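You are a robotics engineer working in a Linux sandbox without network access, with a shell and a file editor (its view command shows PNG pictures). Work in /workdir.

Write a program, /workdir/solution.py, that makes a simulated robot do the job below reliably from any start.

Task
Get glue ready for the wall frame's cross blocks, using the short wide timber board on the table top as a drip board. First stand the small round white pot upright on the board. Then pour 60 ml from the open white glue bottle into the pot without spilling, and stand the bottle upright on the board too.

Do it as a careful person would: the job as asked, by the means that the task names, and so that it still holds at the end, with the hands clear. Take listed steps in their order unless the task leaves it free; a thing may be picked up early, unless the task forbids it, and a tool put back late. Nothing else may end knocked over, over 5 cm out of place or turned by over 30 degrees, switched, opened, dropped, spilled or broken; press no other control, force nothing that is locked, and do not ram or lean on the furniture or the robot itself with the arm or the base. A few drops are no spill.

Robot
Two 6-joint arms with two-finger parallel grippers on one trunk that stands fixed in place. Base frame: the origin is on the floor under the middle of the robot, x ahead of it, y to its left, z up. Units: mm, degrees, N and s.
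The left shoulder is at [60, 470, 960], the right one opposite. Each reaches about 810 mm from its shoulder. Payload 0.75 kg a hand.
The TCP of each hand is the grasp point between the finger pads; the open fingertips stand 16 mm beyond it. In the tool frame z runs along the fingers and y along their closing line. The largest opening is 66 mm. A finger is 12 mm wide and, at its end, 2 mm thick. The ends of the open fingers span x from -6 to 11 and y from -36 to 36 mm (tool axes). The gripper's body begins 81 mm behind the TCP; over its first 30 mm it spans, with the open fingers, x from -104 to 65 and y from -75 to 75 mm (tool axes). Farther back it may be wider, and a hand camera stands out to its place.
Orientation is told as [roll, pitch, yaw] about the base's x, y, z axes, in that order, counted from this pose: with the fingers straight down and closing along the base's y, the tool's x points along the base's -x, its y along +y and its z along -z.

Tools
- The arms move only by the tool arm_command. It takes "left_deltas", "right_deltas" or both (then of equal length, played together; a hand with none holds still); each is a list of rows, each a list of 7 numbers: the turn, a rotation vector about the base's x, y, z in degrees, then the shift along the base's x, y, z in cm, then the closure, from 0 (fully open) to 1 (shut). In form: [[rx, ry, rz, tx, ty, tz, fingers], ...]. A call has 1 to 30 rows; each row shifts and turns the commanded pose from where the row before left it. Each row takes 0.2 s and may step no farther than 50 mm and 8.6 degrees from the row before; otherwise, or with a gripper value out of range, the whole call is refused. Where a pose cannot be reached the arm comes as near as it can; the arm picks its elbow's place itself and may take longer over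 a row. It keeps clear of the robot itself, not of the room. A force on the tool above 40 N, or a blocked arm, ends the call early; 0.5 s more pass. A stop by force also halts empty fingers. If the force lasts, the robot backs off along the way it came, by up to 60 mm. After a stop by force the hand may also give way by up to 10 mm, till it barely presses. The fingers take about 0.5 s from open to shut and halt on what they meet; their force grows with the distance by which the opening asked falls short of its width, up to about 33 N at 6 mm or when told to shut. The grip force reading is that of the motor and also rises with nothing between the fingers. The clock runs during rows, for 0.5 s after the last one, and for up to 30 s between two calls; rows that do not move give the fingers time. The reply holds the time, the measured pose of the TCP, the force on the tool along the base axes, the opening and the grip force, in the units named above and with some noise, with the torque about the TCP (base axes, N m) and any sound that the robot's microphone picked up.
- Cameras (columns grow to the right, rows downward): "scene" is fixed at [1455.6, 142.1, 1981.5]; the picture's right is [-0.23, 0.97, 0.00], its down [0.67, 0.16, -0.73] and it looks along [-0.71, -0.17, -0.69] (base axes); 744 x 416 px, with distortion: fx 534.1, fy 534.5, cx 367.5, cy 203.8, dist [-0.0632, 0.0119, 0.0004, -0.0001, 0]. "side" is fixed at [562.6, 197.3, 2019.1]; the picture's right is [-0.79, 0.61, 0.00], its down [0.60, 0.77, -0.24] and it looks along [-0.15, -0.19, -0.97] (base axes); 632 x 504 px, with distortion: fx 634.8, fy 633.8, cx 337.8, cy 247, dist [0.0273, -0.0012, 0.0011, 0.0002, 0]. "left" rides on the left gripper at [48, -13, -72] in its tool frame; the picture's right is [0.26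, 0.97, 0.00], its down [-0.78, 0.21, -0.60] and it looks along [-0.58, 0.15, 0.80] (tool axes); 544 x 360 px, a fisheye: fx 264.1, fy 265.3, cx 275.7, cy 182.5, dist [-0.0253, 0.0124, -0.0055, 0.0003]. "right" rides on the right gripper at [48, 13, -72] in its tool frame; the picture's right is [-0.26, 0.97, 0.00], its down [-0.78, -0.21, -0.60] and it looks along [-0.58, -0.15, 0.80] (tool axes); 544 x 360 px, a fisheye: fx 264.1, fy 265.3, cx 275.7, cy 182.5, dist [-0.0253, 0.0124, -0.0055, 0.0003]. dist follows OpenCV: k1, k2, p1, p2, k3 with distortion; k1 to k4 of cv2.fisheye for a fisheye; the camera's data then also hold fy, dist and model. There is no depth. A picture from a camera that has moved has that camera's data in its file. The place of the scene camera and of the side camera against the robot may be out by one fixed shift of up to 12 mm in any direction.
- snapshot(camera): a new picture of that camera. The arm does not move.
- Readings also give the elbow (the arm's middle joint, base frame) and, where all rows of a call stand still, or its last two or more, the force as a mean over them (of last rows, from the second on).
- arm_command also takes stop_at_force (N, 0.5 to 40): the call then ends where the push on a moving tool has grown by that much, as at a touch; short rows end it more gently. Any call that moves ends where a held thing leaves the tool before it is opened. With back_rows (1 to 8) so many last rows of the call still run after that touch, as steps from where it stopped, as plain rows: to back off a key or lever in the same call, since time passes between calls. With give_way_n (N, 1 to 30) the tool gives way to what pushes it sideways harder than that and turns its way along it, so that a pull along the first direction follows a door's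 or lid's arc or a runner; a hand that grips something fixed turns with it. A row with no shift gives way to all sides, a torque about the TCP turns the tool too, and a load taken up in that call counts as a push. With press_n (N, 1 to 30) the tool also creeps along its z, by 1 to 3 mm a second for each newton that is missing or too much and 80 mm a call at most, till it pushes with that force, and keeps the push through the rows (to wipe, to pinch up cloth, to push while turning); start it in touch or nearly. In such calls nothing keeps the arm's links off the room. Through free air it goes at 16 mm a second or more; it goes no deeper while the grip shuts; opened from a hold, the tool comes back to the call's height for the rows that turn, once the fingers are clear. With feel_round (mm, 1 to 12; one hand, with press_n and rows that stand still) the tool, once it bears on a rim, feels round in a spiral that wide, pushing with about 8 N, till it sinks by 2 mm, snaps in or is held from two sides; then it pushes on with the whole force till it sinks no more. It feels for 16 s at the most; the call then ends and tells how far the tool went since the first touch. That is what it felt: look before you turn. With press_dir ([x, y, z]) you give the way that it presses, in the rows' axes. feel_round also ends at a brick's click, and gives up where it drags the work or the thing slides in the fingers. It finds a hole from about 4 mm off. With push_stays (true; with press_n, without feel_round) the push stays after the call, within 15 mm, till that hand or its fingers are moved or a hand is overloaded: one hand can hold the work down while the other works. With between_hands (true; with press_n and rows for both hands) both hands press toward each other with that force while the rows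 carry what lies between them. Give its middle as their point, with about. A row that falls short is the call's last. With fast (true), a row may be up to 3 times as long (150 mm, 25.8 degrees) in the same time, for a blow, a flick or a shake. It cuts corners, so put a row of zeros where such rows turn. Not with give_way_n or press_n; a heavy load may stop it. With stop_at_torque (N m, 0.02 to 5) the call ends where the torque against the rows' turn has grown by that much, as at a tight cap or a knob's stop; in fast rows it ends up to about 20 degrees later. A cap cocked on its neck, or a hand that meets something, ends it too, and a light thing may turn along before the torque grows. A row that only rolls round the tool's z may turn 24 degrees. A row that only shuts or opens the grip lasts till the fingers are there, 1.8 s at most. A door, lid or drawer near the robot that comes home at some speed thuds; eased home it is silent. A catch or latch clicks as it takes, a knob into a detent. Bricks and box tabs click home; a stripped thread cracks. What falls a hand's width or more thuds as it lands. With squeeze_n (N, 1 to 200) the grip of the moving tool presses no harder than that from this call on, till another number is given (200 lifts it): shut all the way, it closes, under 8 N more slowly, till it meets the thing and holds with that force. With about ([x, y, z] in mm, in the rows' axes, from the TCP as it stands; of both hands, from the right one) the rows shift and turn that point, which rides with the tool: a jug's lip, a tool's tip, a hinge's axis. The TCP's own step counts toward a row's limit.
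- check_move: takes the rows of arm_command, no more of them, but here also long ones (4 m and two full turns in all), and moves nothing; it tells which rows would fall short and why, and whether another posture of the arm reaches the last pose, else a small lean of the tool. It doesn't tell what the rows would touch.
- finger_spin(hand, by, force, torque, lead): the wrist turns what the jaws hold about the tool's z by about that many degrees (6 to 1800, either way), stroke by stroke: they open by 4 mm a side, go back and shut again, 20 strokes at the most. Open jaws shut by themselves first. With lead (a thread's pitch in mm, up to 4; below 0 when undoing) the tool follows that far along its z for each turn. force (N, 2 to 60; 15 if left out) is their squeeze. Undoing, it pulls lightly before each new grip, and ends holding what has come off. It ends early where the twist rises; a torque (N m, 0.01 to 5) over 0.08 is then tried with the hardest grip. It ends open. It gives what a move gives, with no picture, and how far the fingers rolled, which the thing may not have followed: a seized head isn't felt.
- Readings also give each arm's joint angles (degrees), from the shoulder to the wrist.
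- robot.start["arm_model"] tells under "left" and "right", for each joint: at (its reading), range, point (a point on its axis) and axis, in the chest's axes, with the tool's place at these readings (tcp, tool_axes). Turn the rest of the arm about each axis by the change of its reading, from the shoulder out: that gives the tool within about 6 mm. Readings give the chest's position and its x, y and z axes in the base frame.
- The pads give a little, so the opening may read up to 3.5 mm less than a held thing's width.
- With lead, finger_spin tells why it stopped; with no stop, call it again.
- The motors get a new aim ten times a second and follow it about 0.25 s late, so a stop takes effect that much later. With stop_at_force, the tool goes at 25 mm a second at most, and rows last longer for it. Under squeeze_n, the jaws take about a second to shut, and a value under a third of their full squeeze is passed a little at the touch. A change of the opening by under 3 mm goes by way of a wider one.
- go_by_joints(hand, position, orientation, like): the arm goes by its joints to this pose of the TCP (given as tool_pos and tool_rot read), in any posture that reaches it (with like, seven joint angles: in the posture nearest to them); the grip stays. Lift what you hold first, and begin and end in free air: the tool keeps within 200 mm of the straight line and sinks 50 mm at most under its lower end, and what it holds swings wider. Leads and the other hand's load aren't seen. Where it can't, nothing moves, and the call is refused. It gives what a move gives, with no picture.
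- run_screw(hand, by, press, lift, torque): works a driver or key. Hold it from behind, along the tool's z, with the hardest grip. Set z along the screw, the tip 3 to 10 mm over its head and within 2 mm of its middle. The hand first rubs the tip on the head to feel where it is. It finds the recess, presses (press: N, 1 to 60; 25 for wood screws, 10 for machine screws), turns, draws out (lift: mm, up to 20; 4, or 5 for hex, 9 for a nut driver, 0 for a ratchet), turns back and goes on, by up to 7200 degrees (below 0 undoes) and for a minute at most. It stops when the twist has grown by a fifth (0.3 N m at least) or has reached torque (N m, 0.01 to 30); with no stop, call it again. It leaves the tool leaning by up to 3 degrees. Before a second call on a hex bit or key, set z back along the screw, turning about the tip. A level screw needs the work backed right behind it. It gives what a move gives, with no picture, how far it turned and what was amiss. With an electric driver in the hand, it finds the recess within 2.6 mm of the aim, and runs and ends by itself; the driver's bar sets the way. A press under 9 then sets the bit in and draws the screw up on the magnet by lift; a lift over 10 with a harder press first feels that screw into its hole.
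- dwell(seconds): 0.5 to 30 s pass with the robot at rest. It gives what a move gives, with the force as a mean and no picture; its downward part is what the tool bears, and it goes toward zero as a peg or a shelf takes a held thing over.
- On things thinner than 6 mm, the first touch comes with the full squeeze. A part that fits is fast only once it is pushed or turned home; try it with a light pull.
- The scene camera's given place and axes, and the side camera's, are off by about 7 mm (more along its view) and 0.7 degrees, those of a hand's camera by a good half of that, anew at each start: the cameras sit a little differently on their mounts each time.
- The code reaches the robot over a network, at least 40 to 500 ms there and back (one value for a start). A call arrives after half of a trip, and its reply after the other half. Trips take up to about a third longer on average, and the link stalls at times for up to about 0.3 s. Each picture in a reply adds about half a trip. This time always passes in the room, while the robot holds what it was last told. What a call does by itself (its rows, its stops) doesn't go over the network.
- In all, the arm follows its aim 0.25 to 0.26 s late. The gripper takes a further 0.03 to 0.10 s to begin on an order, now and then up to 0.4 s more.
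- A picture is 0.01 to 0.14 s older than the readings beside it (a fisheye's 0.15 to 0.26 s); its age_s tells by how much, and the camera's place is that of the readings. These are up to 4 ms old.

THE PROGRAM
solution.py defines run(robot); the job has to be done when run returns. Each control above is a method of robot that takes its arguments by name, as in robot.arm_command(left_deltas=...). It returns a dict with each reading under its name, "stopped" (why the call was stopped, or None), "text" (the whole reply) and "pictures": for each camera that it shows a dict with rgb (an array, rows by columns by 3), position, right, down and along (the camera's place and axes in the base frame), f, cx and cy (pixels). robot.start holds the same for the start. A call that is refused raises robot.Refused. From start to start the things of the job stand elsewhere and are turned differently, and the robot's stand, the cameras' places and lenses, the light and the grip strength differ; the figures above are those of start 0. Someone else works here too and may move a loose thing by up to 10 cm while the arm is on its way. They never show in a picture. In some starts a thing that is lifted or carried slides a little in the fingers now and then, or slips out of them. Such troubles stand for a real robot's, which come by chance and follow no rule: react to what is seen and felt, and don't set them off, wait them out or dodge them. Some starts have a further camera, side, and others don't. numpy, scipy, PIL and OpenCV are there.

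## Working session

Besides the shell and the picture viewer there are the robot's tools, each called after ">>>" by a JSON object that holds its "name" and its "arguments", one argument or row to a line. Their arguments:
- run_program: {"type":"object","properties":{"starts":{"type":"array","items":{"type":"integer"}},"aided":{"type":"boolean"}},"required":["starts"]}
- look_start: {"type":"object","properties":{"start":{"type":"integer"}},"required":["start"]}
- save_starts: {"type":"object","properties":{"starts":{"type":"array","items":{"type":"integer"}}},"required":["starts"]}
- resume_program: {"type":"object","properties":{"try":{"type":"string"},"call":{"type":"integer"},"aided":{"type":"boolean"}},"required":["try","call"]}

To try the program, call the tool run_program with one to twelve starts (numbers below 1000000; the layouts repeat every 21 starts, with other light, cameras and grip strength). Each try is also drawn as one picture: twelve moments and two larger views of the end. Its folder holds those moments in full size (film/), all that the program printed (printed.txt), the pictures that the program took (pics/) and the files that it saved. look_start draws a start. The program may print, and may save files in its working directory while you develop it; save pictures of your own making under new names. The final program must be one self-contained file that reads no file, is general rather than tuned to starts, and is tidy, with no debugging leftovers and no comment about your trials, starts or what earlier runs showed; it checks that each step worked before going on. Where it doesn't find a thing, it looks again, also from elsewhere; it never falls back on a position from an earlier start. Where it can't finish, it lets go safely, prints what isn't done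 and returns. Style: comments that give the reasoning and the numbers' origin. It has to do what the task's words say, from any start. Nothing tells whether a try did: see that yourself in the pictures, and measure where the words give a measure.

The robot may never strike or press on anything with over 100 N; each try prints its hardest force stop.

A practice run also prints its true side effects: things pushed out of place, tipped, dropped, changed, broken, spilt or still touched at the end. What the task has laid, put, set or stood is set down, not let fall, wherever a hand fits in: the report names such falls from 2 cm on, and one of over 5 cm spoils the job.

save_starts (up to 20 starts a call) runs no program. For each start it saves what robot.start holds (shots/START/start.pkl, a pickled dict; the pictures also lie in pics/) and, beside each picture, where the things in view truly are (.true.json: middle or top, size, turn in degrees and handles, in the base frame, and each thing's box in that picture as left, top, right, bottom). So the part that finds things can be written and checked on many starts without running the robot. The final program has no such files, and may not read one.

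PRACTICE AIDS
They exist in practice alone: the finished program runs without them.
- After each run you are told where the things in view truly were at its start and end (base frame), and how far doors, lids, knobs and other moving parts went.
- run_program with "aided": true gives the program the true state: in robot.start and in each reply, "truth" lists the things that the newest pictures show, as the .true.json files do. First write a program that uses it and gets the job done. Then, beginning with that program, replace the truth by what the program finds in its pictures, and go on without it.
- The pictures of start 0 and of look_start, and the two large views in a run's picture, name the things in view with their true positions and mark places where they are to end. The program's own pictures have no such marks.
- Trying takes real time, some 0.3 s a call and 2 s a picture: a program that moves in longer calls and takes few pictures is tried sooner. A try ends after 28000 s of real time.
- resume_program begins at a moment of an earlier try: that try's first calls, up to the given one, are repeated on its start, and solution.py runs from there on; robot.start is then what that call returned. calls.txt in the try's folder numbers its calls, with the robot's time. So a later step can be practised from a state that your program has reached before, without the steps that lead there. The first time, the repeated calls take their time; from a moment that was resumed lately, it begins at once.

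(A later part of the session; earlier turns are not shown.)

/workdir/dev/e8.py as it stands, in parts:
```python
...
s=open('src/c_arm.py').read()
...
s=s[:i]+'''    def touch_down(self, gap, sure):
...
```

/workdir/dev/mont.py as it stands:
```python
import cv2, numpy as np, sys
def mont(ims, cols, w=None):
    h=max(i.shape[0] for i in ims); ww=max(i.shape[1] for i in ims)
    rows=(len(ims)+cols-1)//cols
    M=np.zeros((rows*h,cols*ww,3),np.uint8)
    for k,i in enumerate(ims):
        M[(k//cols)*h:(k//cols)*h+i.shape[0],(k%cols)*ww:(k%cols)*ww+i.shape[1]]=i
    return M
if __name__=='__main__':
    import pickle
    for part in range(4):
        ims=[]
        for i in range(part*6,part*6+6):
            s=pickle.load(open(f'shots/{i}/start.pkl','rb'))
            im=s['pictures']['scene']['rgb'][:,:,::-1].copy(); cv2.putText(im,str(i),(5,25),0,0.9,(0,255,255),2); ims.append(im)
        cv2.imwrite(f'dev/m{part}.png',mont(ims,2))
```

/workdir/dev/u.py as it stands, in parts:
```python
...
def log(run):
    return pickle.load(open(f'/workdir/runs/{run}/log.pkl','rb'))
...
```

>>> {"name": "run_program", "arguments": {
  "starts": [57,10,42,44,46,47],
  "aided": true
}}

```text
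start 57: the program ran to its end; ended at 324 s after 171 calls; force stops 0; side effects: none; picture: runs/027_start57/film.png
truly, at the start (base frame, mm): glue pot middle [523.0, -407.0, 923.0], turned 57.0 degrees; dusty timber offcut middle [595.0, -114.0, 919.0], turned 155.0 degrees; glue bottle middle [521.0, 188.0, 984.0], turned -11.0 degrees
truly, at the end (base frame, mm): glue pot middle [590.0, -89.0, 961.0], turned 83.0 degrees; dusty timber offcut middle [595.0, -114.0, 919.0], turned 155.0 degrees; glue bottle middle [503.0, -92.0, 1022.0], turned -31.0 degrees
truly, parts that move: clamp screw turns from 0 (shut) to 5400 (open) degrees: 0 at the start, 0 to 0 on the way, 0 at the end; clamp pad slides from 0 (shut) to 60 (open) mm: 0 at the start, 0 to 0 on the way, 0 at the end
Done: pot and bottle stand on the board, with 60 ml of glue in the pot.

start 10: the program ran to its end; ended at 302 s after 199 calls; force stops 0; side effects: none; picture: runs/027_start10/film.png
truly, at the start (base frame, mm): glue pot middle [599.0, -259.0, 923.0], turned -3.0 degrees; dusty timber offcut middle [645.0, 58.0, 919.0], turned -169.0 degrees; glue bottle middle [590.0, 232.0, 984.0], turned 28.0 degrees
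truly, at the end (base frame, mm): glue pot middle [564.0, 29.0, 961.0], turned -9.0 degrees; dusty timber offcut middle [645.0, 58.0, 919.0], turned -169.0 degrees; glue bottle middle [663.0, 76.0, 1022.0], turned -51.0 degrees
truly, parts that move: clamp screw turns from 0 (shut) to 5400 (open) degrees: 0 at the start, 0 to 0 on the way, 0 at the end; clamp pad slides from 0 (shut) to 60 (open) mm: 0 at the start, 0 to 0 on the way, 0 at the end
Trouble: the bottle has slid in the fingers.
Done: pot and bottle stand on the board, with 62 ml of glue in the pot.

start 42: the program ran to its end; ended at 391 s after 255 calls; force stops 0; side effects: none; picture: runs/027_start42/film.png
truly, at the start (base frame, mm): glue pot middle [571.0, -217.0, 923.0], turned -109.0 degrees; dusty timber offcut middle [592.0, 133.0, 919.0], turned 16.0 degrees; glue bottle middle [527.0, 301.0, 984.0], turned 109.0 degrees
truly, at the end (base frame, mm): glue pot middle [508.0, 89.0, 961.0], turned -105.0 degrees; dusty timber offcut middle [592.0, 133.0, 919.0], turned 16.0 degrees; glue bottle middle [525.0, 300.0, 984.0], turned 110.0 degrees
truly, parts that move: clamp screw turns from 0 (shut) to 5400 (open) degrees: 0 at the start, 0 to 0 on the way, 0 at the end; clamp pad slides from 0 (shut) to 60 (open) mm: 0 at the start, 0 to 0 on the way, 0 at the end
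Trouble: the bottle's mouth cannot be seen over the pot.
Trouble: the bottle's mouth cannot be seen over the pot.
Trouble: the bottle's mouth cannot be seen over the pot.
Trouble: the bottle's mouth cannot be seen over the pot.
Not done: the glue is not poured; the bottle is not on the board.

start 44: the program ran to its end; ended at 244 s after 174 calls; force stops 0; side effects: none; picture: runs/027_start44/film.png
truly, at the start (base frame, mm): glue pot middle [588.0, -177.0, 923.0], turned -85.0 degrees; dusty timber offcut middle [527.0, 65.0, 919.0], turned 98.0 degrees; glue bottle middle [593.0, 402.0, 984.0], turned -72.0 degrees
truly, at the end (base frame, mm): glue pot middle [535.0, 20.0, 961.0], turned -96.0 degrees; dusty timber offcut middle [527.0, 65.0, 919.0], turned 98.0 degrees; glue bottle middle [509.0, 131.0, 1022.0], turned -17.0 degrees
truly, parts that move: clamp screw turns from 0 (shut) to 5400 (open) degrees: 0 at the start, 0 to 0 on the way, 0 at the end; clamp pad slides from 0 (shut) to 60 (open) mm: 0 at the start, 0 to 0 on the way, 0 at the end
Done: pot and bottle stand on the board, with 60 ml of glue in the pot.

start 46: the program ran to its end; ended at 454 s after 263 calls; force stops 0; side effects: none; picture: runs/027_start46/film.png
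truly, at the start (base frame, mm): glue pot middle [595.0, -335.0, 923.0], turned -48.0 degrees; dusty timber offcut middle [595.0, 101.0, 919.0], turned -163.0 degrees; glue bottle middle [615.0, 271.0, 984.0], turned -170.0 degrees
truly, at the end (base frame, mm): glue pot middle [526.0, 73.0, 961.0], turned -38.0 degrees; dusty timber offcut middle [595.0, 101.0, 919.0], turned -163.0 degrees; glue bottle middle [620.0, 269.0, 984.0], turned -168.0 degrees
truly, parts that move: clamp screw turns from 0 (shut) to 5400 (open) degrees: 0 at the start, 0 to 0 on the way, 0 at the end; clamp pad slides from 0 (shut) to 60 (open) mm: 0 at the start, 0 to 0 on the way, 0 at the end
Trouble: the bottle's mouth cannot be seen over the pot.
Trouble: the bottle's mouth cannot be seen over the pot.
Trouble: the bottle's mouth cannot be seen over the pot.
Trouble: the bottle's mouth cannot be seen over the pot.
Not done: the glue is not poured; the bottle is not on the board.

start 47: the program ran to its end; ended at 271 s after 169 calls; force stops 0; side effects: none; picture: runs/027_start47/film.png
truly, at the start (base frame, mm): glue pot middle [693.0, -114.0, 923.0], turned -175.0 degrees; dusty timber offcut middle [540.0, 72.0, 919.0], turned -90.0 degrees; glue bottle middle [571.0, 257.0, 984.0], turned -83.0 degrees
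truly, at the end (base frame, mm): glue pot middle [541.0, 21.0, 961.0], turned -138.0 degrees; dusty timber offcut middle [540.0, 72.0, 919.0], turned -90.0 degrees; glue bottle middle [540.0, 138.0, 1022.0], turned -17.0 degrees
truly, parts that move: clamp screw turns from 0 (shut) to 5400 (open) degrees: 0 at the start, 0 to 0 on the way, 0 at the end; clamp pad slides from 0 (shut) to 60 (open) mm: 0 at the start, 0 to 0 on the way, 0 at the end
Trouble: the pot is not where it was.
Done: pot and bottle stand on the board, with 59 ml of glue in the pot.
```

```bash
cd /workdir/dev && cut -c1-190 ../runs/027_start42/notes.txt | head -110
```

```text
[0] mount [ 4.  3. -3.] 0.93
[0] mount [-2.  5.  0.] 0.87
[2] located board [ 3.7 -9.6  0. ] [0.4, 0.41, 0.15]
[2] located pot [  2.7 -11.1   0. ] [0.35, 0.53]
[2] located bottle [-0.4 -7.1  0. ] [0.28, 0.26, 0.37]
[13] inspect [0.61, 0.61, 0.61, 0.6] board #6 q 0.48 err [ -8.   -5.5 -14.5] yaw -0.9 tilt [ 1.9 -3.4]
[13] aim [ -1.9 -18.2  -4.2]
[23] inspect [0.63, 0.63] pot #7 q 0.49 err [2.6 1.6 2.2] yaw  tilt [3.6 2.4]
[23] aim [ 15.9 -24.9   3.8]
[27] inspect [0.63, 0.63] pot #8 q 0.49 err [  2.2 -11.6   4.4] yaw  tilt [-0.   0.1]
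[27] aim [ 5.3 -0.5 -2.7]
[27] plan pot 55 -1 26.35
[38] update pot #9 q 0.47 err [ 4.3 -9.8 -4.7] yaw  tilt [2.1 2.7]
[40] confirm pot #10 q 0.38 err [ 4.8 -3.7  3.7] yaw  tilt [1.  0.4]
[44] width 5.4
[46] set_down [-48.7 319.3   4.4] lean 3.95 3 slant 20.0 error [-1.6 -1.3  4.7] margin 56.89 stretch 570.68
[52] update board #11 q 0.46 err [ 2.5 -9.1 -0.3] yaw -1.17 tilt [0. 0.]
[52] held 0,0 pot #11 q 0.5 err [ 8.2  0.3 28. ] yaw  tilt [ 3.8 -0.3]
[52] set_down [ 1.7  0.2 -8.8] lean 22.91 23 slant 20.0 error [-5.7 -3.4 10.3] margin 56.91 stretch 580.79
[57] touch at -0.68 6.1 [-0.1 -0.3 -0.4 -0.7  0.2  0.2]
[64] update board #12 q 0.46 err [ 3.  -9.1 -0.2] yaw -1.2 tilt [-0. -0.]
[64] ranged 11.11 0.42
[64] on board pot #12 q 0.42 err [ 4.7 -6.7  7.8] yaw  tilt [0.6 0.9]
[64] STANDS pot spare 4.91 true margin 42.13
[67] inspect [0.55, 0.55] bottle #13 q 0.43 err [-4.1 -7.6 -7.6] yaw -0.87 tilt [ 2.7 -2.1]
[67] aim [-1.4 -9.8  1.6]
[67] plan bottle [  0.5 -71.9  25. ]
[90] update bottle #14 q 0.44 err [-6.6 -6.3 -6.7] yaw -0.97 tilt [ 3.3 -1.9]
[94] update bottle #15 q 0.47 err [ 1.3 -5.3  0.2] yaw -2.58 tilt [ 0.1 -0.2]
[98] width 41.2
[98] collar 1.0 -1.0 0.79
[100] collar 0.0 0.0 0.8
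[110] inspect [0.87, 0.87] pot #18 q 0.6 err [ 3.4 -2.8  3.8] yaw  tilt [2.5 4.1]
[110] aim [  8.7 -10.2   6.8]
[110] collar 0.0 -1.0 0.8
[118] collar 0.0 0.0 0.78
[123] collar 0.0 0.0 0.76
[123] update pot #22 q 0.62 err [ 2.4 -8.3  2.2] yaw  tilt [ 0.2 -0.1]
[123] held 0,-6 bottle #22 q 0.36 err [23.2 53.3 21.8] yaw -4.09 tilt [ 0.1 -2.2]
[123] roll 62.0 tilt 49.93 51 mouth [0.8 1.9 0. ] error [ 3.5 -3.4 -3. ] str 461.57 ml 0.0
[126] collar 0.0 0.0 0.72
[126] update pot #24 q 0.63 err [ 2.3 -8.5  0.4] yaw  tilt [-0.  -0.1]
[126] held 0,0 bottle #24 q 0.47 err [30.9 57.3 23.4] yaw -2.39 tilt [0.1 0.2]
[126] roll 68.0 tilt 55.91 57 mouth [ 0.8 -1.3  0. ] error [ 4.  -2.4 -4.1] str 458.65 ml 0.0
[128] collar 0.0 1.0 0.71
[128] update pot #26 q 0.63 err [ 2.2 -8.6  0.4] yaw  tilt [-0.1  0. ]
[128] held 0,0 bottle #26 q 0.41 err [35.2 62.2 25. ] yaw -0.1 tilt [0.9 1. ]
[128] roll 74.0 tilt 61.54 62 mouth [0.3 1.7 0. ] error [ 3.2  0.5 -5.3] str 456.78 ml 0.0
[131] collar 0.0 0.0 0.77
[131] update pot #28 q 0.63 err [ 2.3 -8.6  0.2] yaw  tilt [-0.  0.]
[131] held 0,0 bottle #28 q 0.41 err [38.3 65.3 26.8] yaw -0.12 tilt [ 0.3 -0.7]
[131] roll 80.0 tilt 66.96 67 mouth [0.1 0.3 0. ] error [ 4.   1.2 -5.3] str 457.66 ml 0.0
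[133] collar 0.0 0.0 0.77
[133] update pot #30 q 0.63 err [ 2.6 -8.6 -0. ] yaw  tilt [-0.  0.]
[133] held 0,0 bottle #30 q 0.41 err [39.8 65.1 27.7] yaw -0.39 tilt [-0.1  0. ]
[133] roll 80.0 tilt 66.65 66 mouth [1.1 0.1 0. ] error [ 4.4  0.9 -4.8] str 459.06 ml 0.0
[134] collar 0.0 0.0 0.77
[134] update pot #32 q 0.63 err [ 2.7 -8.6  0.1] yaw  tilt [0. 0.]
[134] held 0,0 bottle #32 q 0.41 err [39.4 65.7 27.2] yaw 0.35 tilt [0.2 0.1]
[134] roll 80.0 tilt 66.49 66 mouth [-0.5 -0.4  0. ] error [ 4.1  1.4 -5.7] str 458.22 ml 0.0
[136] collar 0.0 0.0 0.77
[136] update pot #34 q 0.63 err [ 2.8 -8.5 -0.1] yaw  tilt [-0.  0.]
[136] held 0,0 bottle #34 q 0.41 err [38.1 65.5 28. ] yaw 0.1 tilt [-0.2 -0.1]
[136] roll 80.0 tilt 66.31 66 mouth [-1.3 -0.9  0. ] error [ 3.8  0.5 -5. ] str 458.19 ml 0.0
[143] TROUBLE the bottle's mouth cannot be seen over the pot
[157] located board [ 3.8 -9.6  0. ] [0.49, 0.49, 0.47, 0.47, 0.14]
[157] located pot [ 1.2 -9.1  0. ] [0.33, 0.56, 0.56, 0.85, 0.85]
[166] inspect [0.58, 0.58, 0.58, 0.57] board #37 q 0.52 err [-6.  -2.9 -7.3] yaw 0.46 tilt [3.9 3.2]
[166] ranged 15.8 0.57
[166] aim [ 20.5 -36.6  11.7]
[170] inspect [0.4, 0.4, 0.4] board #38 q 0.46 err [  0.6 -10.5  -1.8] yaw 0.81 tilt [ 0.2 -0.5]
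[170] ranged 17.3 0.53
[170] aim [ 4.9  1.4 -3. ]
[170] on board pot #38 q 0.54 err [ 9.5 -7.3 10.6] yaw  tilt [-1.3  0.7]
[170] STANDS pot spare 7.51 true margin 42.13
[175] inspect [0.82, 0.82] pot #39 q 0.6 err [ 3.4 -2.6  7.2] yaw  tilt [2.3 3.9]
[175] aim [ 12.4 -15.9   3.1]
[178] inspect [0.83, 0.83] pot #40 q 0.6 err [ 5.  -6.9  1.7] yaw  tilt [0.3 0.2]
[178] aim [ 0.3  1.7 -0.5]
[178] collar 0.0 -1.0 0.79
[185] collar 0.0 0.0 0.78
[190] collar 0.0 0.0 0.76
[190] update pot #44 q 0.62 err [ 5.6 -8.3 -1.3] yaw  tilt [-0.2 -0. ]
[190] held 0,-6 bottle #44 q 0.35 err [28.8 54.9 23.3] yaw -3.0 tilt [-1.  -0.7]
[190] roll 62.0 tilt 50.4 51 mouth [ 2.4 -2.   0. ] error [ 6.6 -3.  -3.2] str 471.79 ml 0.0
[194] collar 0.0 0.0 0.74
[194] update pot #46 q 0.63 err [ 5.5 -8.2 -0.2] yaw  tilt [-0. -0.]
[194] held 0,0 bottle #46 q 0.44 err [33.5 58.6 23.2] yaw -0.26 tilt [0.7 1.3]
[194] roll 68.0 tilt 55.43 56 mouth [2.  0.5 0. ] error [ 6.1 -0.9 -4.9] str 458.17 ml 0.0
[196] collar -1.0 1.0 0.7
[196] update pot #48 q 0.63 err [ 5.5 -8.2 -0. ] yaw  tilt [ 0. -0.]
[196] held 0,0 bottle #48 q 0.42 err [36.6 63.5 24.6] yaw -0.79 tilt [ 0.3 -0.8]
[196] roll 74.0 tilt 61.85 62 mouth [-0.3  0.6  0. ] error [ 6.5  0.5 -5.3] str 457.26 ml 0.0
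[198] collar 0.0 0.0 0.76
[198] update pot #50 q 0.62 err [ 5.5 -8.2 -0.1] yaw  tilt [-0. -0.]
[198] held 0,0 bottle #50 q 0.43 err [41.5 65.4 27.2] yaw -0.44 tilt [-0.   0.2]
[198] roll 80.0 tilt 66.83 67 mouth [-0.6  0.4  0. ] error [ 6.3  0.7 -5.7] str 457.91 ml 0.0
[200] collar 0.0 0.0 0.76
[200] update pot #52 q 0.62 err [ 5.5 -8.  -0.2] yaw  tilt [-0.  0.]
[200] held 0,0 bottle #52 q 0.42 err [41.4 65.5 27.2] yaw -0.65 tilt [0.1 0.1]
[200] roll 80.0 tilt 65.66 65 mouth [ 1.3 -0.5  0. ] error [ 6.2  0.8 -5.3] str 459.75 ml 0.0
[202] collar 0.0 0.0 0.76
[202] update pot #54 q 0.62 err [ 5.7 -7.9  0. ] yaw  tilt [-0.  0.]
[202] held 0,0 bottle #54 q 0.43 err [42.5 65.7 27.8] yaw -0.19 tilt [0.2 0.2]
[202] roll 80.0 tilt 67.12 67 mouth [ 0.5 -0.3  0. ] error [ 6.1  0.9 -5.7] str 459.17 ml 0.0
[204] collar 0.0 0.0 0.77
[204] update pot #56 q 0.62 err [ 5.7 -7.9 -0. ] yaw  tilt [0. 0.]
[204] held 0,0 bottle #56 q 0.47 err [45.5 66.  29.1] yaw 0.25 tilt [0.  0.3]
[204] roll 86.0 tilt 71.28 71 mouth [ 0.5 -0.3  0. ] error [ 6.2  0.7 -5.4] str 461.25 ml 0.0
[206] collar -1.0 0.0 0.77
```

```bash
cd /workdir/dev && grep -n "held\|roll\|TROUB\|collar\|width" ../runs/027_start46/notes.txt | cut -c1-190 | head -90
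```

```text
13:[46] width 3.3
16:[54] held 0,0 pot #10 q 0.49 err [ 3.5 14.3 17.6] yaw  tilt [8.2 1.5]
19:[56] held 0,0 pot #11 q 0.53 err [ 3.8 17.3 30.3] yaw  tilt [ 0.4 -0.2]
31:[102] width 41.2
32:[102] collar -4.0 0.0 0.37
33:[105] collar -4.0 0.0 0.38
38:[120] collar -4.0 0.0 0.38
39:[124] collar -4.0 0.0 0.37
40:[130] collar -3.0 -1.0 0.26
42:[130] held 0,-6 bottle #23 q 0.35 err [ 9.3 77.4 25.2] yaw 2.28 tilt [0.7 6.9]
43:[130] roll 62.0 tilt 54.15 53 mouth [5.5 4.5 0. ] error [-4.3  7.2 -0.6] str 487.62 ml 0.0
44:[135] collar -3.0 0.0 0.36
46:[135] held 0,0 bottle #25 q 0.38 err [ 7.9 82.4 24.8] yaw 2.3 tilt [-0.9 -0. ]
47:[135] roll 68.0 tilt 58.31 58 mouth [-1.   0.5  0. ] error [-4.6  7.9 -3.2] str 476.22 ml 0.0
48:[138] collar -2.0 2.0 0.31
50:[138] held 0,0 bottle #27 q 0.43 err [12.3 87.5 25.2] yaw 3.16 tilt [ 0.4 -0.2]
51:[138] roll 74.0 tilt 64.45 63 mouth [0.4 1.5 0. ] error [-3.9 10.5 -3.6] str 477.75 ml 0.0
52:[141] collar -2.0 2.0 0.31
54:[141] held 0,0 bottle #29 q 0.4 err [15.  86.1 27. ] yaw 1.62 tilt [-0.7  1.7]
55:[141] roll 80.0 tilt 67.82 68 mouth [-0.7 -3.3  0. ] error [-4.7  7.6 -3.8] str 479.63 ml 0.0
56:[144] collar -2.0 2.0 0.37
58:[144] held 0,-6 bottle #31 q 0.37 err [19.1 88.2 28.6] yaw 1.06 tilt [ 0.3 -1.1]
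59:[144] roll 86.0 tilt 74.01 73 mouth [-0.3 -0.2  0. ] error [-4.9  7.6 -3.5] str 480.9 ml 0.0
60:[147] collar -1.0 2.0 0.36
62:[147] held 0,-6 bottle #33 q 0.36 err [19.8 88.4 30.4] yaw 1.54 tilt [-0.1  0.5]
63:[147] roll 88.31 tilt 75.12 74 mouth [ 0.1 -0.5  0. ] error [-4.8  7.2 -3.4] str 482.06 ml 0.0
64:[151] collar -2.0 1.0 0.35
66:[151] held 0,0 bottle #35 q 0.38 err [20.  88.  29.5] yaw 1.48 tilt [0.1 0.2]
67:[151] roll 88.31 tilt 76.05 75 mouth [1.2 0.9 0. ] error [-5.2  7.3 -4.1] str 482.26 ml 0.0
68:[153] collar -3.0 2.0 0.32
70:[153] held 0,-6 bottle #37 q 0.36 err [21.3 88.1 29.3] yaw 2.31 tilt [-0.4 -0.2]
71:[153] roll 90.62 tilt 77.17 77 mouth [0.5 1.1 0. ] error [-5.1  6.7 -4.1] str 483.41 ml 0.0
72:[157] collar -4.0 1.0 0.33
74:[157] held 0,-6 bottle #39 q 0.37 err [22.1 87.1 30.1] yaw 1.73 tilt [-0.3 -0.6]
75:[157] roll 90.62 tilt 77.25 77 mouth [ 0.4 -1.8  0. ] error [-5.   6.  -3.9] str 484.19 ml 0.0
76:[160] collar -3.0 2.0 0.33
78:[160] held 0,-6 bottle #41 q 0.37 err [22.3 87.5 29.4] yaw 2.01 tilt [0.3 0.5]
79:[160] roll 90.62 tilt 77.1 77 mouth [ 1.4 -1.2  0. ] error [-5.2  6.7 -4.1] str 484.25 ml 0.0
80:[165] collar -3.0 2.0 0.33
82:[165] held 0,-6 bottle #43 q 0.36 err [21.4 88.8 29.3] yaw 2.11 tilt [-0.1 -0.2]
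83:[165] roll 90.62 tilt 76.97 76 mouth [0.  0.8 0. ] error [-5.   7.3 -3.1] str 482.66 ml 0.0
84:[174] TROUBLE the bottle's mouth cannot be seen over the pot
99:[210] collar -4.0 0.0 0.37
100:[215] collar -4.0 0.0 0.38
101:[222] collar -3.0 0.0 0.28
103:[222] held 0,0 bottle #53 q 0.37 err [14.9 75.6 23.8] yaw -0.51 tilt [ 0.9 -1.4]
104:[222] roll 62.0 tilt 54.1 53 mouth [-1.1  3.2  0. ] error [-4.5  7.9 -0.6] str 479.68 ml 0.0
105:[225] collar -3.0 0.0 0.37
107:[225] held 0,0 bottle #55 q 0.41 err [21.3 80.6 24.6] yaw 2.01 tilt [-0.3  0.5]
108:[225] roll 68.0 tilt 58.64 58 mouth [0.9 0.4 0. ] error [-4.2  9.8 -4. ] str 471.52 ml 0.0
109:[228] collar -3.0 1.0 0.36
111:[228] held 0,0 bottle #57 q 0.38 err [24.4 82.7 24.7] yaw 1.07 tilt [-0.2  1.1]
112:[228] roll 74.0 tilt 63.44 63 mouth [ 0.6 -0.8  0. ] error [-5.1  9.7 -4.5] str 473.96 ml 0.0
113:[231] collar -3.0 1.0 0.35
115:[231] held 0,0 bottle #59 q 0.38 err [28.4 83.8 26.9] yaw 1.49 tilt [0.1 0.2]
116:[231] roll 80.0 tilt 68.75 68 mouth [ 0.1 -0.7  0. ] error [-5.3  9.3 -4.4] str 475.0 ml 0.0
117:[234] collar -3.0 1.0 0.35
119:[234] held 0,-6 bottle #61 q 0.37 err [31.9 83.7 28.9] yaw 1.09 tilt [-0.3  0.2]
120:[234] roll 86.0 tilt 73.44 73 mouth [-0.2 -1.8  0. ] error [-5.5  8.2 -4.1] str 478.45 ml 0.0
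121:[238] collar -3.0 1.0 0.35
123:[238] held 0,0 bottle #63 q 0.37 err [33.7 83.5 28.6] yaw 1.78 tilt [-0.1  0.1]
124:[238] roll 88.31 tilt 75.07 75 mouth [-0.1 -0.5  0. ] error [-5.4  8.3 -4.1] str 478.97 ml 0.0
125:[240] collar -3.0 1.0 0.35
127:[240] held 0,-6 bottle #65 q 0.37 err [32.9 84.9 27.8] yaw 1.67 tilt [0.2 0.1]
128:[240] roll 88.31 tilt 75.48 75 mouth [0.7 0.7 0. ] error [-5.5  9.3 -4.9] str 479.87 ml 0.0
129:[243] collar -3.0 1.0 0.36
131:[243] held 0,-6 bottle #67 q 0.36 err [35.5 85.9 27.4] yaw 2.72 tilt [0.4 0.4]
132:[243] roll 90.62 tilt 76.92 76 mouth [0.7 1.6 0. ] error [-5.  10.4 -5.8] str 481.02 ml 0.0
133:[247] collar -3.0 1.0 0.35
135:[247] held 0,0 bottle #69 q 0.38 err [34.8 84.3 29.1] yaw 2.96 tilt [0.2 0.3]
136:[247] roll 90.62 tilt 77.35 77 mouth [ 0.6 -0.9  0. ] error [-5.6  9.3 -4.7] str 482.23 ml 0.0
137:[249] collar -3.0 1.0 0.35
139:[249] held 0,0 bottle #71 q 0.39 err [35.1 84.1 29.2] yaw 2.69 tilt [ 0.  -0.1]
140:[249] roll 90.62 tilt 77.25 77 mouth [ 0.3 -0.7  0. ] error [-5.7  9.6 -5.3] str 481.25 ml 0.0
141:[252] collar -3.0 1.0 0.36
143:[252] held 0,0 bottle #73 q 0.4 err [34.8 84.6 28.7] yaw 3.22 tilt [-0.   0.1]
144:[252] roll 90.62 tilt 77.21 77 mouth [0.1 0.8 0. ] error [-5.6 10.4 -5.5] str 480.88 ml 0.0
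145:[260] TROUBLE the bottle's mouth cannot be seen over the pot
157:[292] collar -5.0 2.0 0.24
158:[297] collar -6.0 1.0 0.23
159:[303] collar -9.0 0.0 0.22
161:[303] held 0,-6 bottle #82 q 0.34 err [13.3 77.3 20.6] yaw 2.31 tilt [-1.3 -5.2]
162:[303] roll 62.0 tilt 53.39 52 mouth [-6.9  6.1  0. ] error [-7.1 13.6 -3. ] str 479.06 ml 0.0
163:[307] collar -6.0 1.0 0.23
165:[307] held 0,0 bottle #84 q 0.41 err [22.2 78.3 22. ] yaw 2.2 tilt [-1.3 -0.3]
166:[307] roll 68.0 tilt 58.45 58 mouth [-0.4 -1.   0. ] error [-6.9 12.2 -5.6] str 475.97 ml 0.0
167:[310] collar -6.0 1.0 0.24
169:[310] held 0,-6 bottle #86 q 0.37 err [24.6 81.7 20.4] yaw 1.51 tilt [-0.3  1.8]
170:[310] roll 74.0 tilt 62.52 63 mouth [-0.4  1.7  0. ] error [-7.9 13.2 -7.4] str 474.56 ml 0.0
171:[314] collar -6.0 1.0 0.24
```

```bash
cd /workdir/dev && for d in ../runs/02[3-7]_start*; do echo -n "$(basename $d): "; grep " roll [0-9]" $d/notes.txt | awk '{printf "%d ", $6-$3}' | cut -c1-90; echo; done; echo; for d in ../runs/02[6-7]_start*; do echo -n "$(basename $d): "; grep " collar " $d/notes.txt | awk '{printf "%d(%.2f) ", $3,$5}' | cut -c1-170; echo; done; cat sh.py
```

```text
023_start10: -4 -4 -4 -5 -5 -4 -4 -5 -5 -6 -5 

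023_start8: -1 -1 0 -1 -1 0 -1 -1 -1 -1 

024_start10: -3 -3 -3 -3 -4 -5 -4 -4 -4 -5 -5 

024_start11: 2 1 0 0 0 0 0 -1 -1 0 

024_start16: -8 -8 -8 -9 -10 -11 -10 -10 -10 -12 -11 -11 

024_start17: -3 -2 -3 -3 -4 -3 -2 -3 -4 

025_start1: -6 -5 -5 -5 -7 -7 -6 -7 -8 -7 -7 

025_start10: -1 -1 -2 -3 -4 -5 -5 -5 -5 -6 -7 -7 

025_start11: 2 3 2 2 0 1 0 0 0 

025_start15: 1 1 0 0 1 0 0 0 

025_start3: -6 -6 -7 -7 -7 -7 -6 -7 

025_start6: 0 1 1 0 0 0 0 0 

026_start10: 0 0 -1 0 -1 0 -1 -1 -1 

026_start43: -6 -5 -5 -6 -7 -7 -7 -6 

026_start45: -7 -7 -7 -7 -8 -8 -8 -8 -9 -8 -8 -9 

026_start48: 0 1 0 0 0 0 0 0 1 

026_start53: 1 2 2 1 0 1 0 0 0 0 

026_start57: -1 -1 -1 -1 -1 -2 -2 -1 -2 -2 -2 -2 

027_start10: 1 1 1 0 0 0 0 0 

027_start42: -11 -11 -12 -13 -14 -14 -14 -11 -12 -12 -13 -15 -13 -15 -15 -15 -15 -11 -13 -12 -15 -14 -1

027_start44: -8 -9 -10 -11 -12 -12 -12 -12 -13 -13 -13 -13 

027_start46: -9 -10 -11 -12 -13 -14 -13 -13 -13 -13 -14 -9 -10 -11 -12 -13 -13 -13 -14 -13 -13 -13 -10 

027_start47: -2 -2 -2 -2 -3 -3 -2 -2 

027_start57: 0 0 0 0 0 0 0 0 0 


026_start10: 1(0.77) -1(0.80) -1(0.80) -1(0.81) -1(0.70) -1(0.77) -1(0.66) -1(0.77) -1(0.77) -1(0.79) -1(0.79) -1(0.78) -1(0.77) -1(0.77) -1(0.79) -1(0.79) -1(0.79) -1(0.79) -4(0.82) 

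026_start43: 0(0.80) 0(0.80) 0(0.81) -1(0.81) -1(0.70) 0(0.78) -1(0.70) -1(0.76) 0(0.78) -2(0.77) -2(0.77) -2(0.75) -2(0.77) -2(0.78) -2(0.78) -2(0.77) -2(0.77) -5(0.81) -5(0.82) -5(0

026_start45: -7(0.75) 0(0.78) 0(0.78) -10(0.79) -10(0.77) -10(0.76) -10(0.73) -10(0.76) -9(0.72) -10(0.70) -10(0.68) -10(0.68) -10(0.67) -10(0.68) -10(0.72) -10(0.71) -10(0.68) -10(0.

026_start48: -1(0.70) 0(0.71) 0(0.71) 1(0.72) 1(0.60) 1(0.63) 1(0.58) 2(0.59) 0(0.57) 1(0.54) 1(0.57) 1(0.62) 1(0.64) 1(0.58) 1(0.59) 2(0.59) 1(0.58) 1(0.71) 1(0.70) 

026_start53: 1(0.78) 0(0.80) 0(0.80) -9(0.76) -8(0.66) -8(0.74) -8(0.74) -9(0.74) -9(0.74) -9(0.73) -8(0.73) -9(0.72) -8(0.72) -9(0.70) -9(0.72) -9(0.72) -9(0.72) -9(0.72) -9(0.72) -9

026_start57: -4(0.80) 0(0.81) 0(0.81) -2(0.82) -2(0.79) -1(0.74) -2(0.75) -2(0.80) -2(0.79) -2(0.69) -2(0.78) -1(0.64) -2(0.76) -1(0.65) -1(0.63) -4(0.65) -4(0.62) -5(0.67) -4(0.66) -

027_start10: -2(0.79) 41(0.81) -1(0.79) 0(0.81) 0(0.81) 0(0.82) 0(0.78) 0(0.80) 0(0.79) 0(0.80) 0(0.80) 0(0.79) 0(0.79) 0(0.78) 0(0.77) 0(0.80) 0(0.80) 0(0.79) 0(0.80) 0(0.82) -4(0.82

027_start42: 1(0.79) 0(0.80) 0(0.80) 0(0.78) 0(0.76) 0(0.72) 0(0.71) 0(0.77) 0(0.77) 0(0.77) 0(0.77) 0(0.79) 0(0.78) 0(0.76) 0(0.74) -1(0.70) 0(0.76) 0(0.76) 0(0.76) 0(0.77) -1(0.77) 

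027_start44: -3(0.67) 0(0.68) 0(0.68) -4(0.45) -2(0.31) -7(0.26) -7(0.25) -7(0.25) -7(0.26) -7(0.26) -7(0.26) 46(0.26) -7(0.26) -7(0.26) -7(0.26) -7(0.26) 45(0.26) -7(0.26) -7(0.25) 4

027_start46: -4(0.37) -4(0.38) -4(0.38) -4(0.37) -3(0.26) -3(0.36) -2(0.31) -2(0.31) -2(0.37) -1(0.36) -2(0.35) -3(0.32) -4(0.33) -3(0.33) -3(0.33) -4(0.37) -4(0.38) -3(0.28) -3(0.37)

027_start47: -2(0.69) 0(0.70) 1(0.71) 0(0.72) 1(0.70) 1(0.72) 1(0.71) 1(0.70) 1(0.69) 1(0.68) 1(0.67) 1(0.66) 1(0.65) 1(0.69) 1(0.68) 1(0.68) 1(0.68) 1(0.68) 0(0.72) 1(0.72) 

027_start57: -3(0.76) 0(0.75) 0(0.75) 0(0.75) 0(0.74) 0(0.74) 0(0.74) 0(0.73) 0(0.73) 0(0.72) 0(0.72) 0(0.71) 0(0.71) 0(0.70) 0(0.72) 0(0.72) 0(0.72) 0(0.72) 0(0.72) 0(0.72) -1(0.75) 

from u import *
# sh.py cols size[f] run:k,k,k ...
cols=int(sys.argv[1]); full=sys.argv[2].endswith('f'); size=int(sys.argv[2].rstrip('f')); ims=[]
for a in sys.argv[3:]:
    run,ks=a.split(':'); L=log(run)
    ims+=[drawn(L,int(k),size,full) for k in ks.split(',')]
cv2.imwrite('/workdir/dev/v.png',mont(ims,cols))
```

```bash
cd /workdir/dev && cat u.py && python3 - <<'E'
from u import *
for run in ('027_start46','027_start44','027_start42'):
    L=log(run)
    print(run,[(i,s['cam']) for i,s in enumerate(L['shots'])][10:30])
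E
```

```text
import sys; sys.path.insert(0,'/workdir/dev')
import main as M, cv2, numpy as np, pickle, json, glob, time
from mont import mont
np.set_printoptions(precision=1,suppress=True,linewidth=200)
COL=[(255,0,0),(0,255,255),(0,255,0),(0,0,255),(255,0,255)]
NAME={'pot':'glue pot','bottle':'glue bottle','board':'dusty timber offcut'}
TH={'pot':M.POT,'bottle':M.BOTTLE,'board':M.BOARD}
def truth(i):
    th={}
    for f in glob.glob(f'/workdir/shots/{i}/pics/*.true.json'):
        for t in json.load(open(f))['things']: th[t['name']]=t
    return th
def start(i): return pickle.load(open(f'/workdir/shots/{i}/start.pkl','rb'))
def tp(t): return np.array([t['centre'][0],t['centre'][1],t['foot_top_z'][0]]),M.about_z(t['yaw'])
def overlay(view,items,size=400,txt='',pad=12,dots=True):
    uvs=[M.contour_pixels(view,sh,p,R) for sh,p,R in items]
    uv=np.vstack([u[1] for u in uvs]); lo=np.maximum(uv.min(0)-pad,0); hi=np.minimum(uv.max(0)+pad,view.size); c=(lo+hi)/2; k=size/max((hi-lo).max(),20)
    A=np.array([[k,0,size/2-k*c[0]],[0,k,size/2-k*c[1]]])
    im=cv2.warpAffine(view.lens['rgb'][:,:,::-1].copy(),A,(size,size),flags=cv2.INTER_CUBIC)
    for _,u,n,kinds in uvs if dots else []:
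        for a,b,kd in zip(u,n,kinds):
            a=np.clip(A@[*a,1],-999,2999); cv2.circle(im,(int(a[0]*16),int(a[1]*16)),16,COL[kd],-1,cv2.LINE_AA,4)
    cv2.putText(im,txt,(3,14),0,0.5,(0,255,255),1,cv2.LINE_AA)
    return im
def log(run):
    return pickle.load(open(f'/workdir/runs/{run}/log.pkl','rb'))
class FakeArm:
    def __init__(s,p): s.p=p; s.error=np.zeros(3); s.tilt=np.eye(3); s.levelled=False; s.R=np.eye(3); s.mount=np.zeros(3)
def shot(L,k):
    s=L['shots'][k]; pic=dict(s['pic']); pic['rgb']=cv2.imdecode(pic['rgb'],1)
    return M.View(pic,FakeArm(np.array(s['r'][s['cam']+'_tool_pos'])) if s['cam'] in('left','right') else None)
def fits(L,k):
    return [(e[2],e[3],e[4],e[5],e[6],M.Fit(*e[7])) for e in L['trace'] if e[0]=='fit' and e[1]==k]
def drawn(L,k,size=400,full=False,dots=True):
    v=shot(L,k); im=v.lens['rgb'][:,:,::-1].copy(); UV=[]
    for e in L['trace']:
        if e[0]=='fit' and e[1]==k:
            v.pivot,v.eye,v.axes=e[4:7]; F=M.Fit(*e[7]); pv=e[8] if len(e)>8 and e[8] is not None else v.pivot
            _,uv,n,kinds=M.contour_pixels(v,TH[e[3]],pv+F.tilt@(F.foot-pv),F.tilt@F.axes); UV.append((uv,kinds))
    if full or not UV: A=np.array([[size/im.shape[0],0,0],[0,size/im.shape[0],0.]]); W=int(size*im.shape[1]/im.shape[0])
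    else:
        uv=np.clip(UV[-1][0],0,v.size); lo=uv.min(0)-25; hi=uv.max(0)+25; c=(lo+hi)/2; s=size/(hi-lo).max(); A=np.array([[s,0,size/2-s*c[0]],[0,s,size/2-s*c[1]]]); W=size
    im=cv2.warpAffine(im,A,(W,size),flags=cv2.INTER_CUBIC)
    for uv,kinds in UV if dots else []:
        for a,kd in zip(uv,kinds):
            a=np.clip(A@[*a,1],-999,2999); cv2.circle(im,(int(a[0]*16),int(a[1]*16)),14,COL[kd],-1,cv2.LINE_AA,4)
    cv2.putText(im,str(k),(3,14),0,0.5,(0,255,255),1,cv2.LINE_AA)
    return im
027_start46 [(10, 'left'), (11, 'left'), (12, 'left'), (13, 'left'), (14, 'left'), (15, 'left'), (16, 'left'), (17, 'left'), (18, 'right'), (19, 'right'), (20, 'left'), (21, 'left'), (22, 'left'), (23, 'right'), (24, 'left'), (25, 'right'), (26, 'left'), (27, 'right'), (28, 'left'), (29, 'right')]
027_start44 [(10, 'right'), (11, 'left'), (12, 'left'), (13, 'left'), (14, 'left'), (15, 'left'), (16, 'left'), (17, 'left'), (18, 'left'), (19, 'left'), (20, 'right'), (21, 'right'), (22, 'left'), (23, 'left'), (24, 'left'), (25, 'right'), (26, 'left'), (27, 'right'), (28, 'left'), (29, 'right')]
027_start42 [(10, 'right'), (11, 'left'), (12, 'left'), (13, 'left'), (14, 'left'), (15, 'left'), (16, 'left'), (17, 'left'), (18, 'right'), (19, 'left'), (20, 'left'), (21, 'left'), (22, 'right'), (23, 'left'), (24, 'right'), (25, 'left'), (26, 'right'), (27, 'left'), (28, 'right'), (29, 'left')]
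```

```bash
cd /workdir/dev && python3 sh.py 3 360f 027_start46:16,17,24 027_start44:18,23,28 027_start42:16,21,25
```

```text
(no output)
```

View /workdir/dev/v.png

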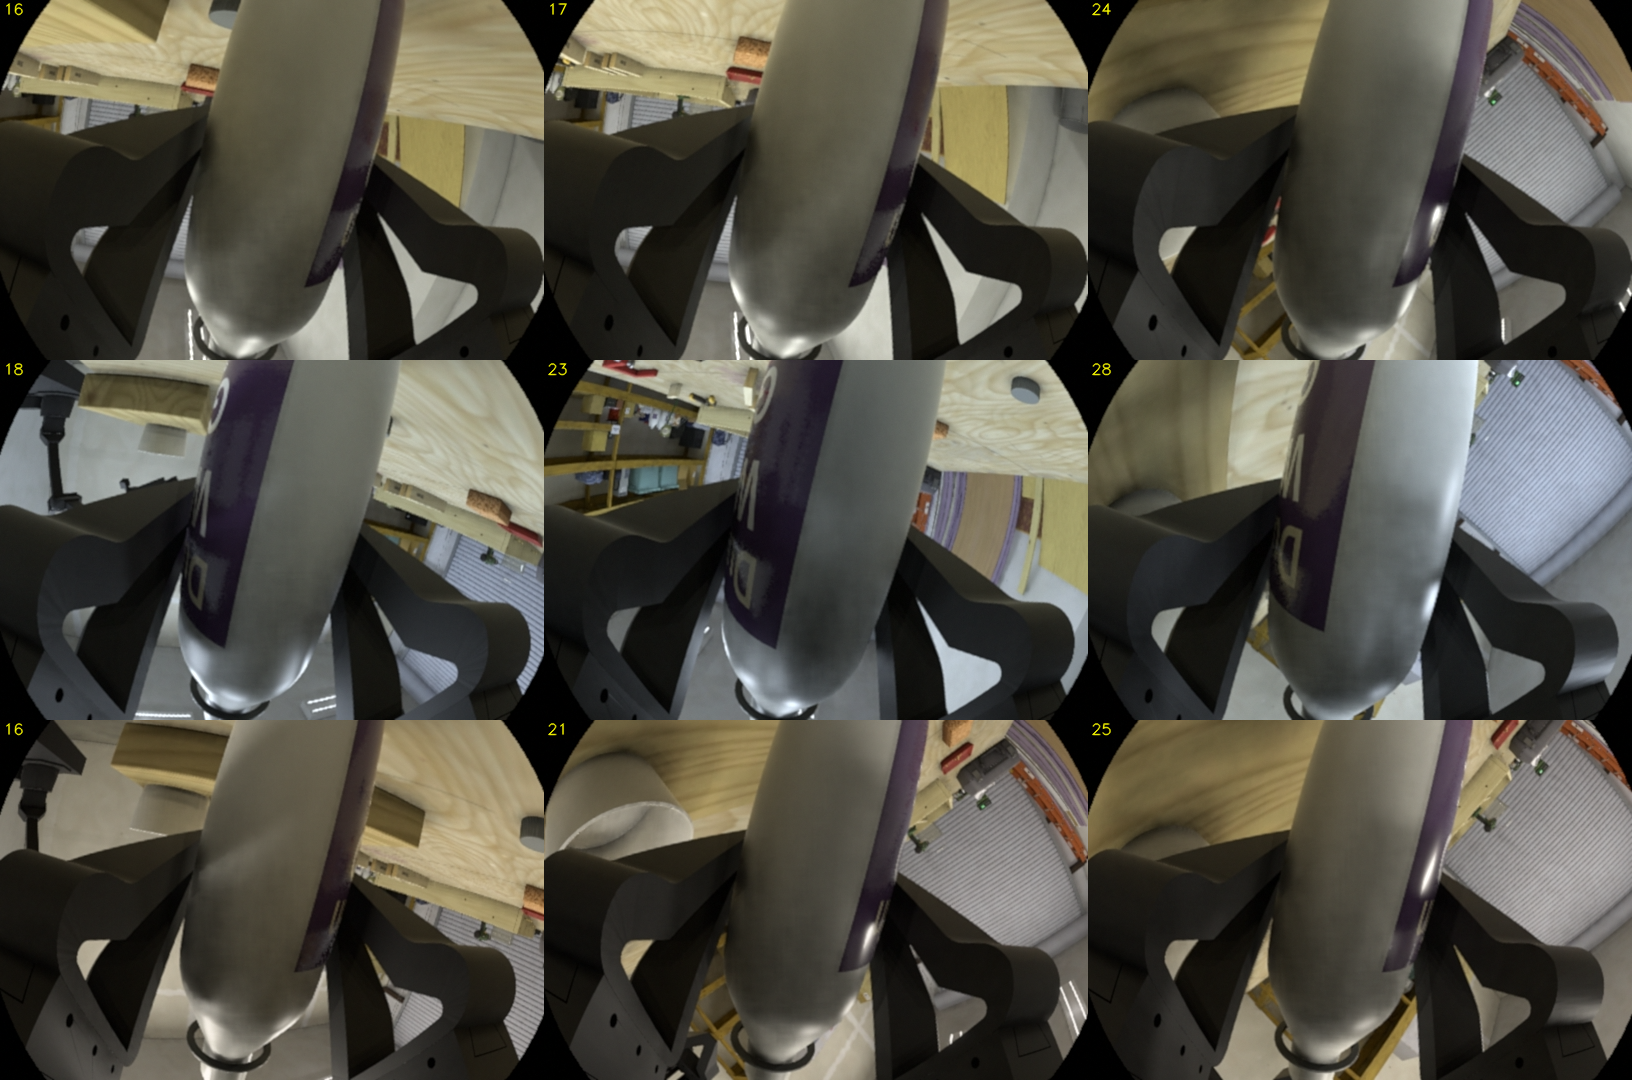

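```bash
cd /workdir/dev && grep "roll\|held.*bottle\|ML\|runs" ../runs/026_start57/notes.txt | cut -c1-170; for r in 57 10 44 47; do echo == $r; grep "ML\|runs at\|STANDS\|TROUBLE\|touch\|STOP\|miss" ../runs/027_start$r/notes.txt | cut -c1-150; done
```

```text
[169] held 0 bottle #25 q 0.34 err [47.1 49.5 16.9] yaw 1.84 tilt [0.6 1.1]
[169] roll 62.0 tilt 60.69 61 mouth [ 25.3 -17.4   0. ] error [  1.7 -22.3  -5. ] str 567.53 ml 0.0
[175] held 0 bottle #27 q 0.27 err [44.2 43.9 26.8] yaw 1.02 tilt [ 3.3 -0.7]
[175] roll 62.0 tilt 63.74 61 mouth [-1.9 -8.4  0. ] error [  1.3 -28.8   1.6] str 534.84 ml 0.0
[179] held 0 bottle #29 q 0.23 err [23.3 57.3 29.4] yaw 3.38 tilt [-5.2  1.2]
[179] roll 68.0 tilt 64.87 67 mouth [-26.7  12.    0. ] error [-23.3 -19.5  -3.4] str 525.68 ml 0.0
[185] held 0 bottle #31 q 0.28 err [31.9 55.2 14.5] yaw 1.57 tilt [-2.3 -0. ]
[185] roll 68.0 tilt 62.42 67 mouth [9.2 2.3 0. ] error [-13.3 -19.1  -9.1] str 551.86 ml 0.0
[190] held 0 bottle #33 q 0.28 err [46.6 61.1  3.7] yaw 2.78 tilt [-2.3 -0.9]
[190] roll 74.0 tilt 66.67 73 mouth [12.2  6.   0. ] error [ -0.6 -14.1 -17.1] str 550.1 ml 0.0
[194] held 0 bottle #35 q 0.32 err [35.  67.2 -9.8] yaw 5.68 tilt [-6.9  1.5]
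[194] roll 74.0 tilt 59.78 72 mouth [-11.6  11.1   0. ] error [-13.3  -8.7 -28.5] str 548.18 ml 0.0
[200] held 0 bottle #37 q 0.37 err [ 45.   69.5 -20.1] yaw 7.88 tilt [4.5 1.5]
[200] roll 74.0 tilt 63.0 72 mouth [12.6  5.9  0. ] error [ -2.2   0.5 -26.4] str 567.68 ml 0.0
[204] held 0 bottle #39 q 0.26 err [ 37.5  65.5 -37.1] yaw 6.14 tilt [-7.4  1.9]
[204] roll 80.0 tilt 62.1 79 mouth [-8.1 -8.9  0. ] error [-12.4 -13.1 -47.4] str 563.1 ml 0.0
[209] held 0 bottle #41 q 0.37 err [ 47.8  78.4 -28.3] yaw 9.77 tilt [ 6.1 -1.4]
[209] roll 80.0 tilt 67.34 78 mouth [10.3 15.7  0. ] error [ -1.    6.  -25.7] str 568.91 ml 0.0
[215] held 0 bottle #43 q 0.35 err [ 34.6  74.3 -38.4] yaw 10.51 tilt [-9.3 -0.8]
[215] roll 80.0 tilt 59.5 78 mouth [-13.2  -4.5   0. ] error [-13.5  -3.9 -48.2] str 568.03 ml 0.0
[220] held 0 bottle #45 q 0.37 err [ 48.5  65.4 -43.1] yaw 9.64 tilt [-0.4 -1.7]
[220] roll 86.0 tilt 65.57 84 mouth [ 8.9 -1.2  0. ] error [ -3.8  -4.6 -39.1] str 578.32 ml 0.0
[226] held 0 bottle #47 q 0.21 err [ 56.5  64.1 -29.6] yaw 5.32 tilt [ 4.3 -0.1]
[226] roll 92.0 tilt 71.73 90 mouth [-2.5 -4.   0. ] error [ -3.8  -4.6 -39.1] str 571.04 ml 39.91
[231] held 0 bottle #49 q 0.32 err [ 48.9  70.3 -39.8] yaw 7.81 tilt [1.9 1.7]
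[231] ML 52.19 depth 92.18 mouth [4.8 5.  0. ]
[241] held 0 bottle #51 q 0.31 err [ 48.3  74.1 -35.1] yaw 9.36 tilt [ 2.5 -1.1]
[241] ML 52.14 depth 90.68 mouth [6.3 8.6 0. ]
[251] held 0 bottle #53 q 0.37 err [ 57.8  88.5 -36.8] yaw 5.7 tilt [0.7 0.5]
[251] ML 55.01 depth 91.64 mouth [13.6 21.   0. ]
[265] held 0 bottle #55 q 0.34 err [ 46.9  80.9 -49.2] yaw 5.39 tilt [-2.8  7. ]
[265] ML 63.31 depth 92.08 mouth [-9.7 -8.9  0. ]
[285] held 0 bottle #58 q 0.39 err [16.5 -0.4 -1.4] yaw 3.62 tilt [10.2  0.3]
[298] held 0 bottle #60 q 0.43 err [11.8 -3.7  8.7] yaw -0.3 tilt [-2.4 -7.8]
[304] held 0 bottle #62 q 0.4 err [14.  -5.3  4.3] yaw -4.25 tilt [3.2 0.1]
== 57
[84] touch at -3.26 10.5 [ 0.1 -0.6  0.1 -0.5  0.5 -0.4]
[90] STANDS pot spare 14.46 true margin 49.46
[197] runs at 87.85 87 ml 9.84
[202] ML 19.79 depth 87.46 mouth [ 2.6 -0.2  0. ]
[212] ML 51.57 depth 89.72 mouth [ 2.4 -0.4  0. ]
[222] ML 53.91 depth 88.8 mouth [3. 0. 0.]
[231] ML 56.7 depth 89.41 mouth [ 2.6 -0.7  0. ]
[241] ML 57.09 depth 89.64 mouth [2.9 0.1 0. ]
[251] ML 59.65 depth 89.98 mouth [ 2.8 -0.5  0. ]
[296] touch at 6.11 7.32 [-0.1 -0.4 -0.2  0.5  0.1 -0.3]
[301] STANDS bottle spare 9.44 true margin 42.32
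== 10
[66] touch at -3.07 8.41 [ 0.2 -0.6  0.4 -0.7 -0.1  0.4]
[71] STANDS pot spare 14.06 true margin 49.95
[112] TROUBLE the bottle has slid in the fingers
[120] touch at 47.1 8.75 [ 0.  -0.5  0.5  0.7 -0.5 -0.2]
[155] STANDS pot spare 14.14 true margin 49.95
[230] runs at 87.85 88 ml 1.0
[232] ML 22.14 depth 87.83 mouth [ 4.4 -1.1  0. ]
[239] ML 50.24 depth 89.76 mouth [ 3.4 -1.3  0. ]
[245] ML 53.14 depth 89.17 mouth [ 4.  -1.2  0. ]
[251] ML 61.79 depth 89.83 mouth [ 3.9 -1.5  0. ]
[280] touch at 0.66 6.98 [-0.1 -2.1 -0.2 -0.5 -0.1  0.3]
[284] STANDS bottle spare 22.86 true margin 55.77
== 44
[63] touch at -7.01 7.54 [-0.1 -0.6  0.2  0.2 -0.5 -0.2]
[70] STANDS pot spare 30.96 true margin 68.34
[158] runs at 97.54 84 ml 1.0
[161] ML 0.0 depth 97.28 mouth [ 3.2 -2.3  0. ]
[168] ML 11.3 depth 99.58 mouth [ 1.5 -2.6  0. ]
[175] ML 27.31 depth 101.88 mouth [-0.3 -2.6  0. ]
[182] ML 46.97 depth 103.79 mouth [-1.5 -2.4  0. ]
[189] ML 52.43 depth 103.97 mouth [-1.9 -2.6  0. ]
[196] ML 59.6 depth 104.57 mouth [-9.7  7.   0. ]
[222] touch at 6.61 7.17 [ 0.  -0.3  0.   0.7 -0.6 -0.5]
[228] STANDS bottle spare 30.26 true margin 61.36
== 47
[45] TROUBLE the pot is not where it was
[119] touch at -3.31 6.36 [-0.1 -0.3  0.1  0.5 -0.3 -0.5]
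[125] STANDS pot spare 32.3 true margin 69.0
[199] runs at 89.23 86 ml 1.0
[202] ML 12.25 depth 89.36 mouth [ 5.9 -0.4  0. ]
[209] ML 35.16 depth 91.66 mouth [ 5.6 -1.1  0. ]
[215] ML 46.21 depth 92.55 mouth [ 5.4 -1.3  0. ]
[222] ML 57.37 depth 93.31 mouth [ 5.4 -1.2  0. ]
[228] ML 59.02 depth 92.95 mouth [ 6.2 -0.5  0. ]
[250] touch at -1.3 6.77 [-0.2 -0.3  0.   0.5  0.5 -0.3]
[254] STANDS bottle spare 38.34 true margin 69.0
```

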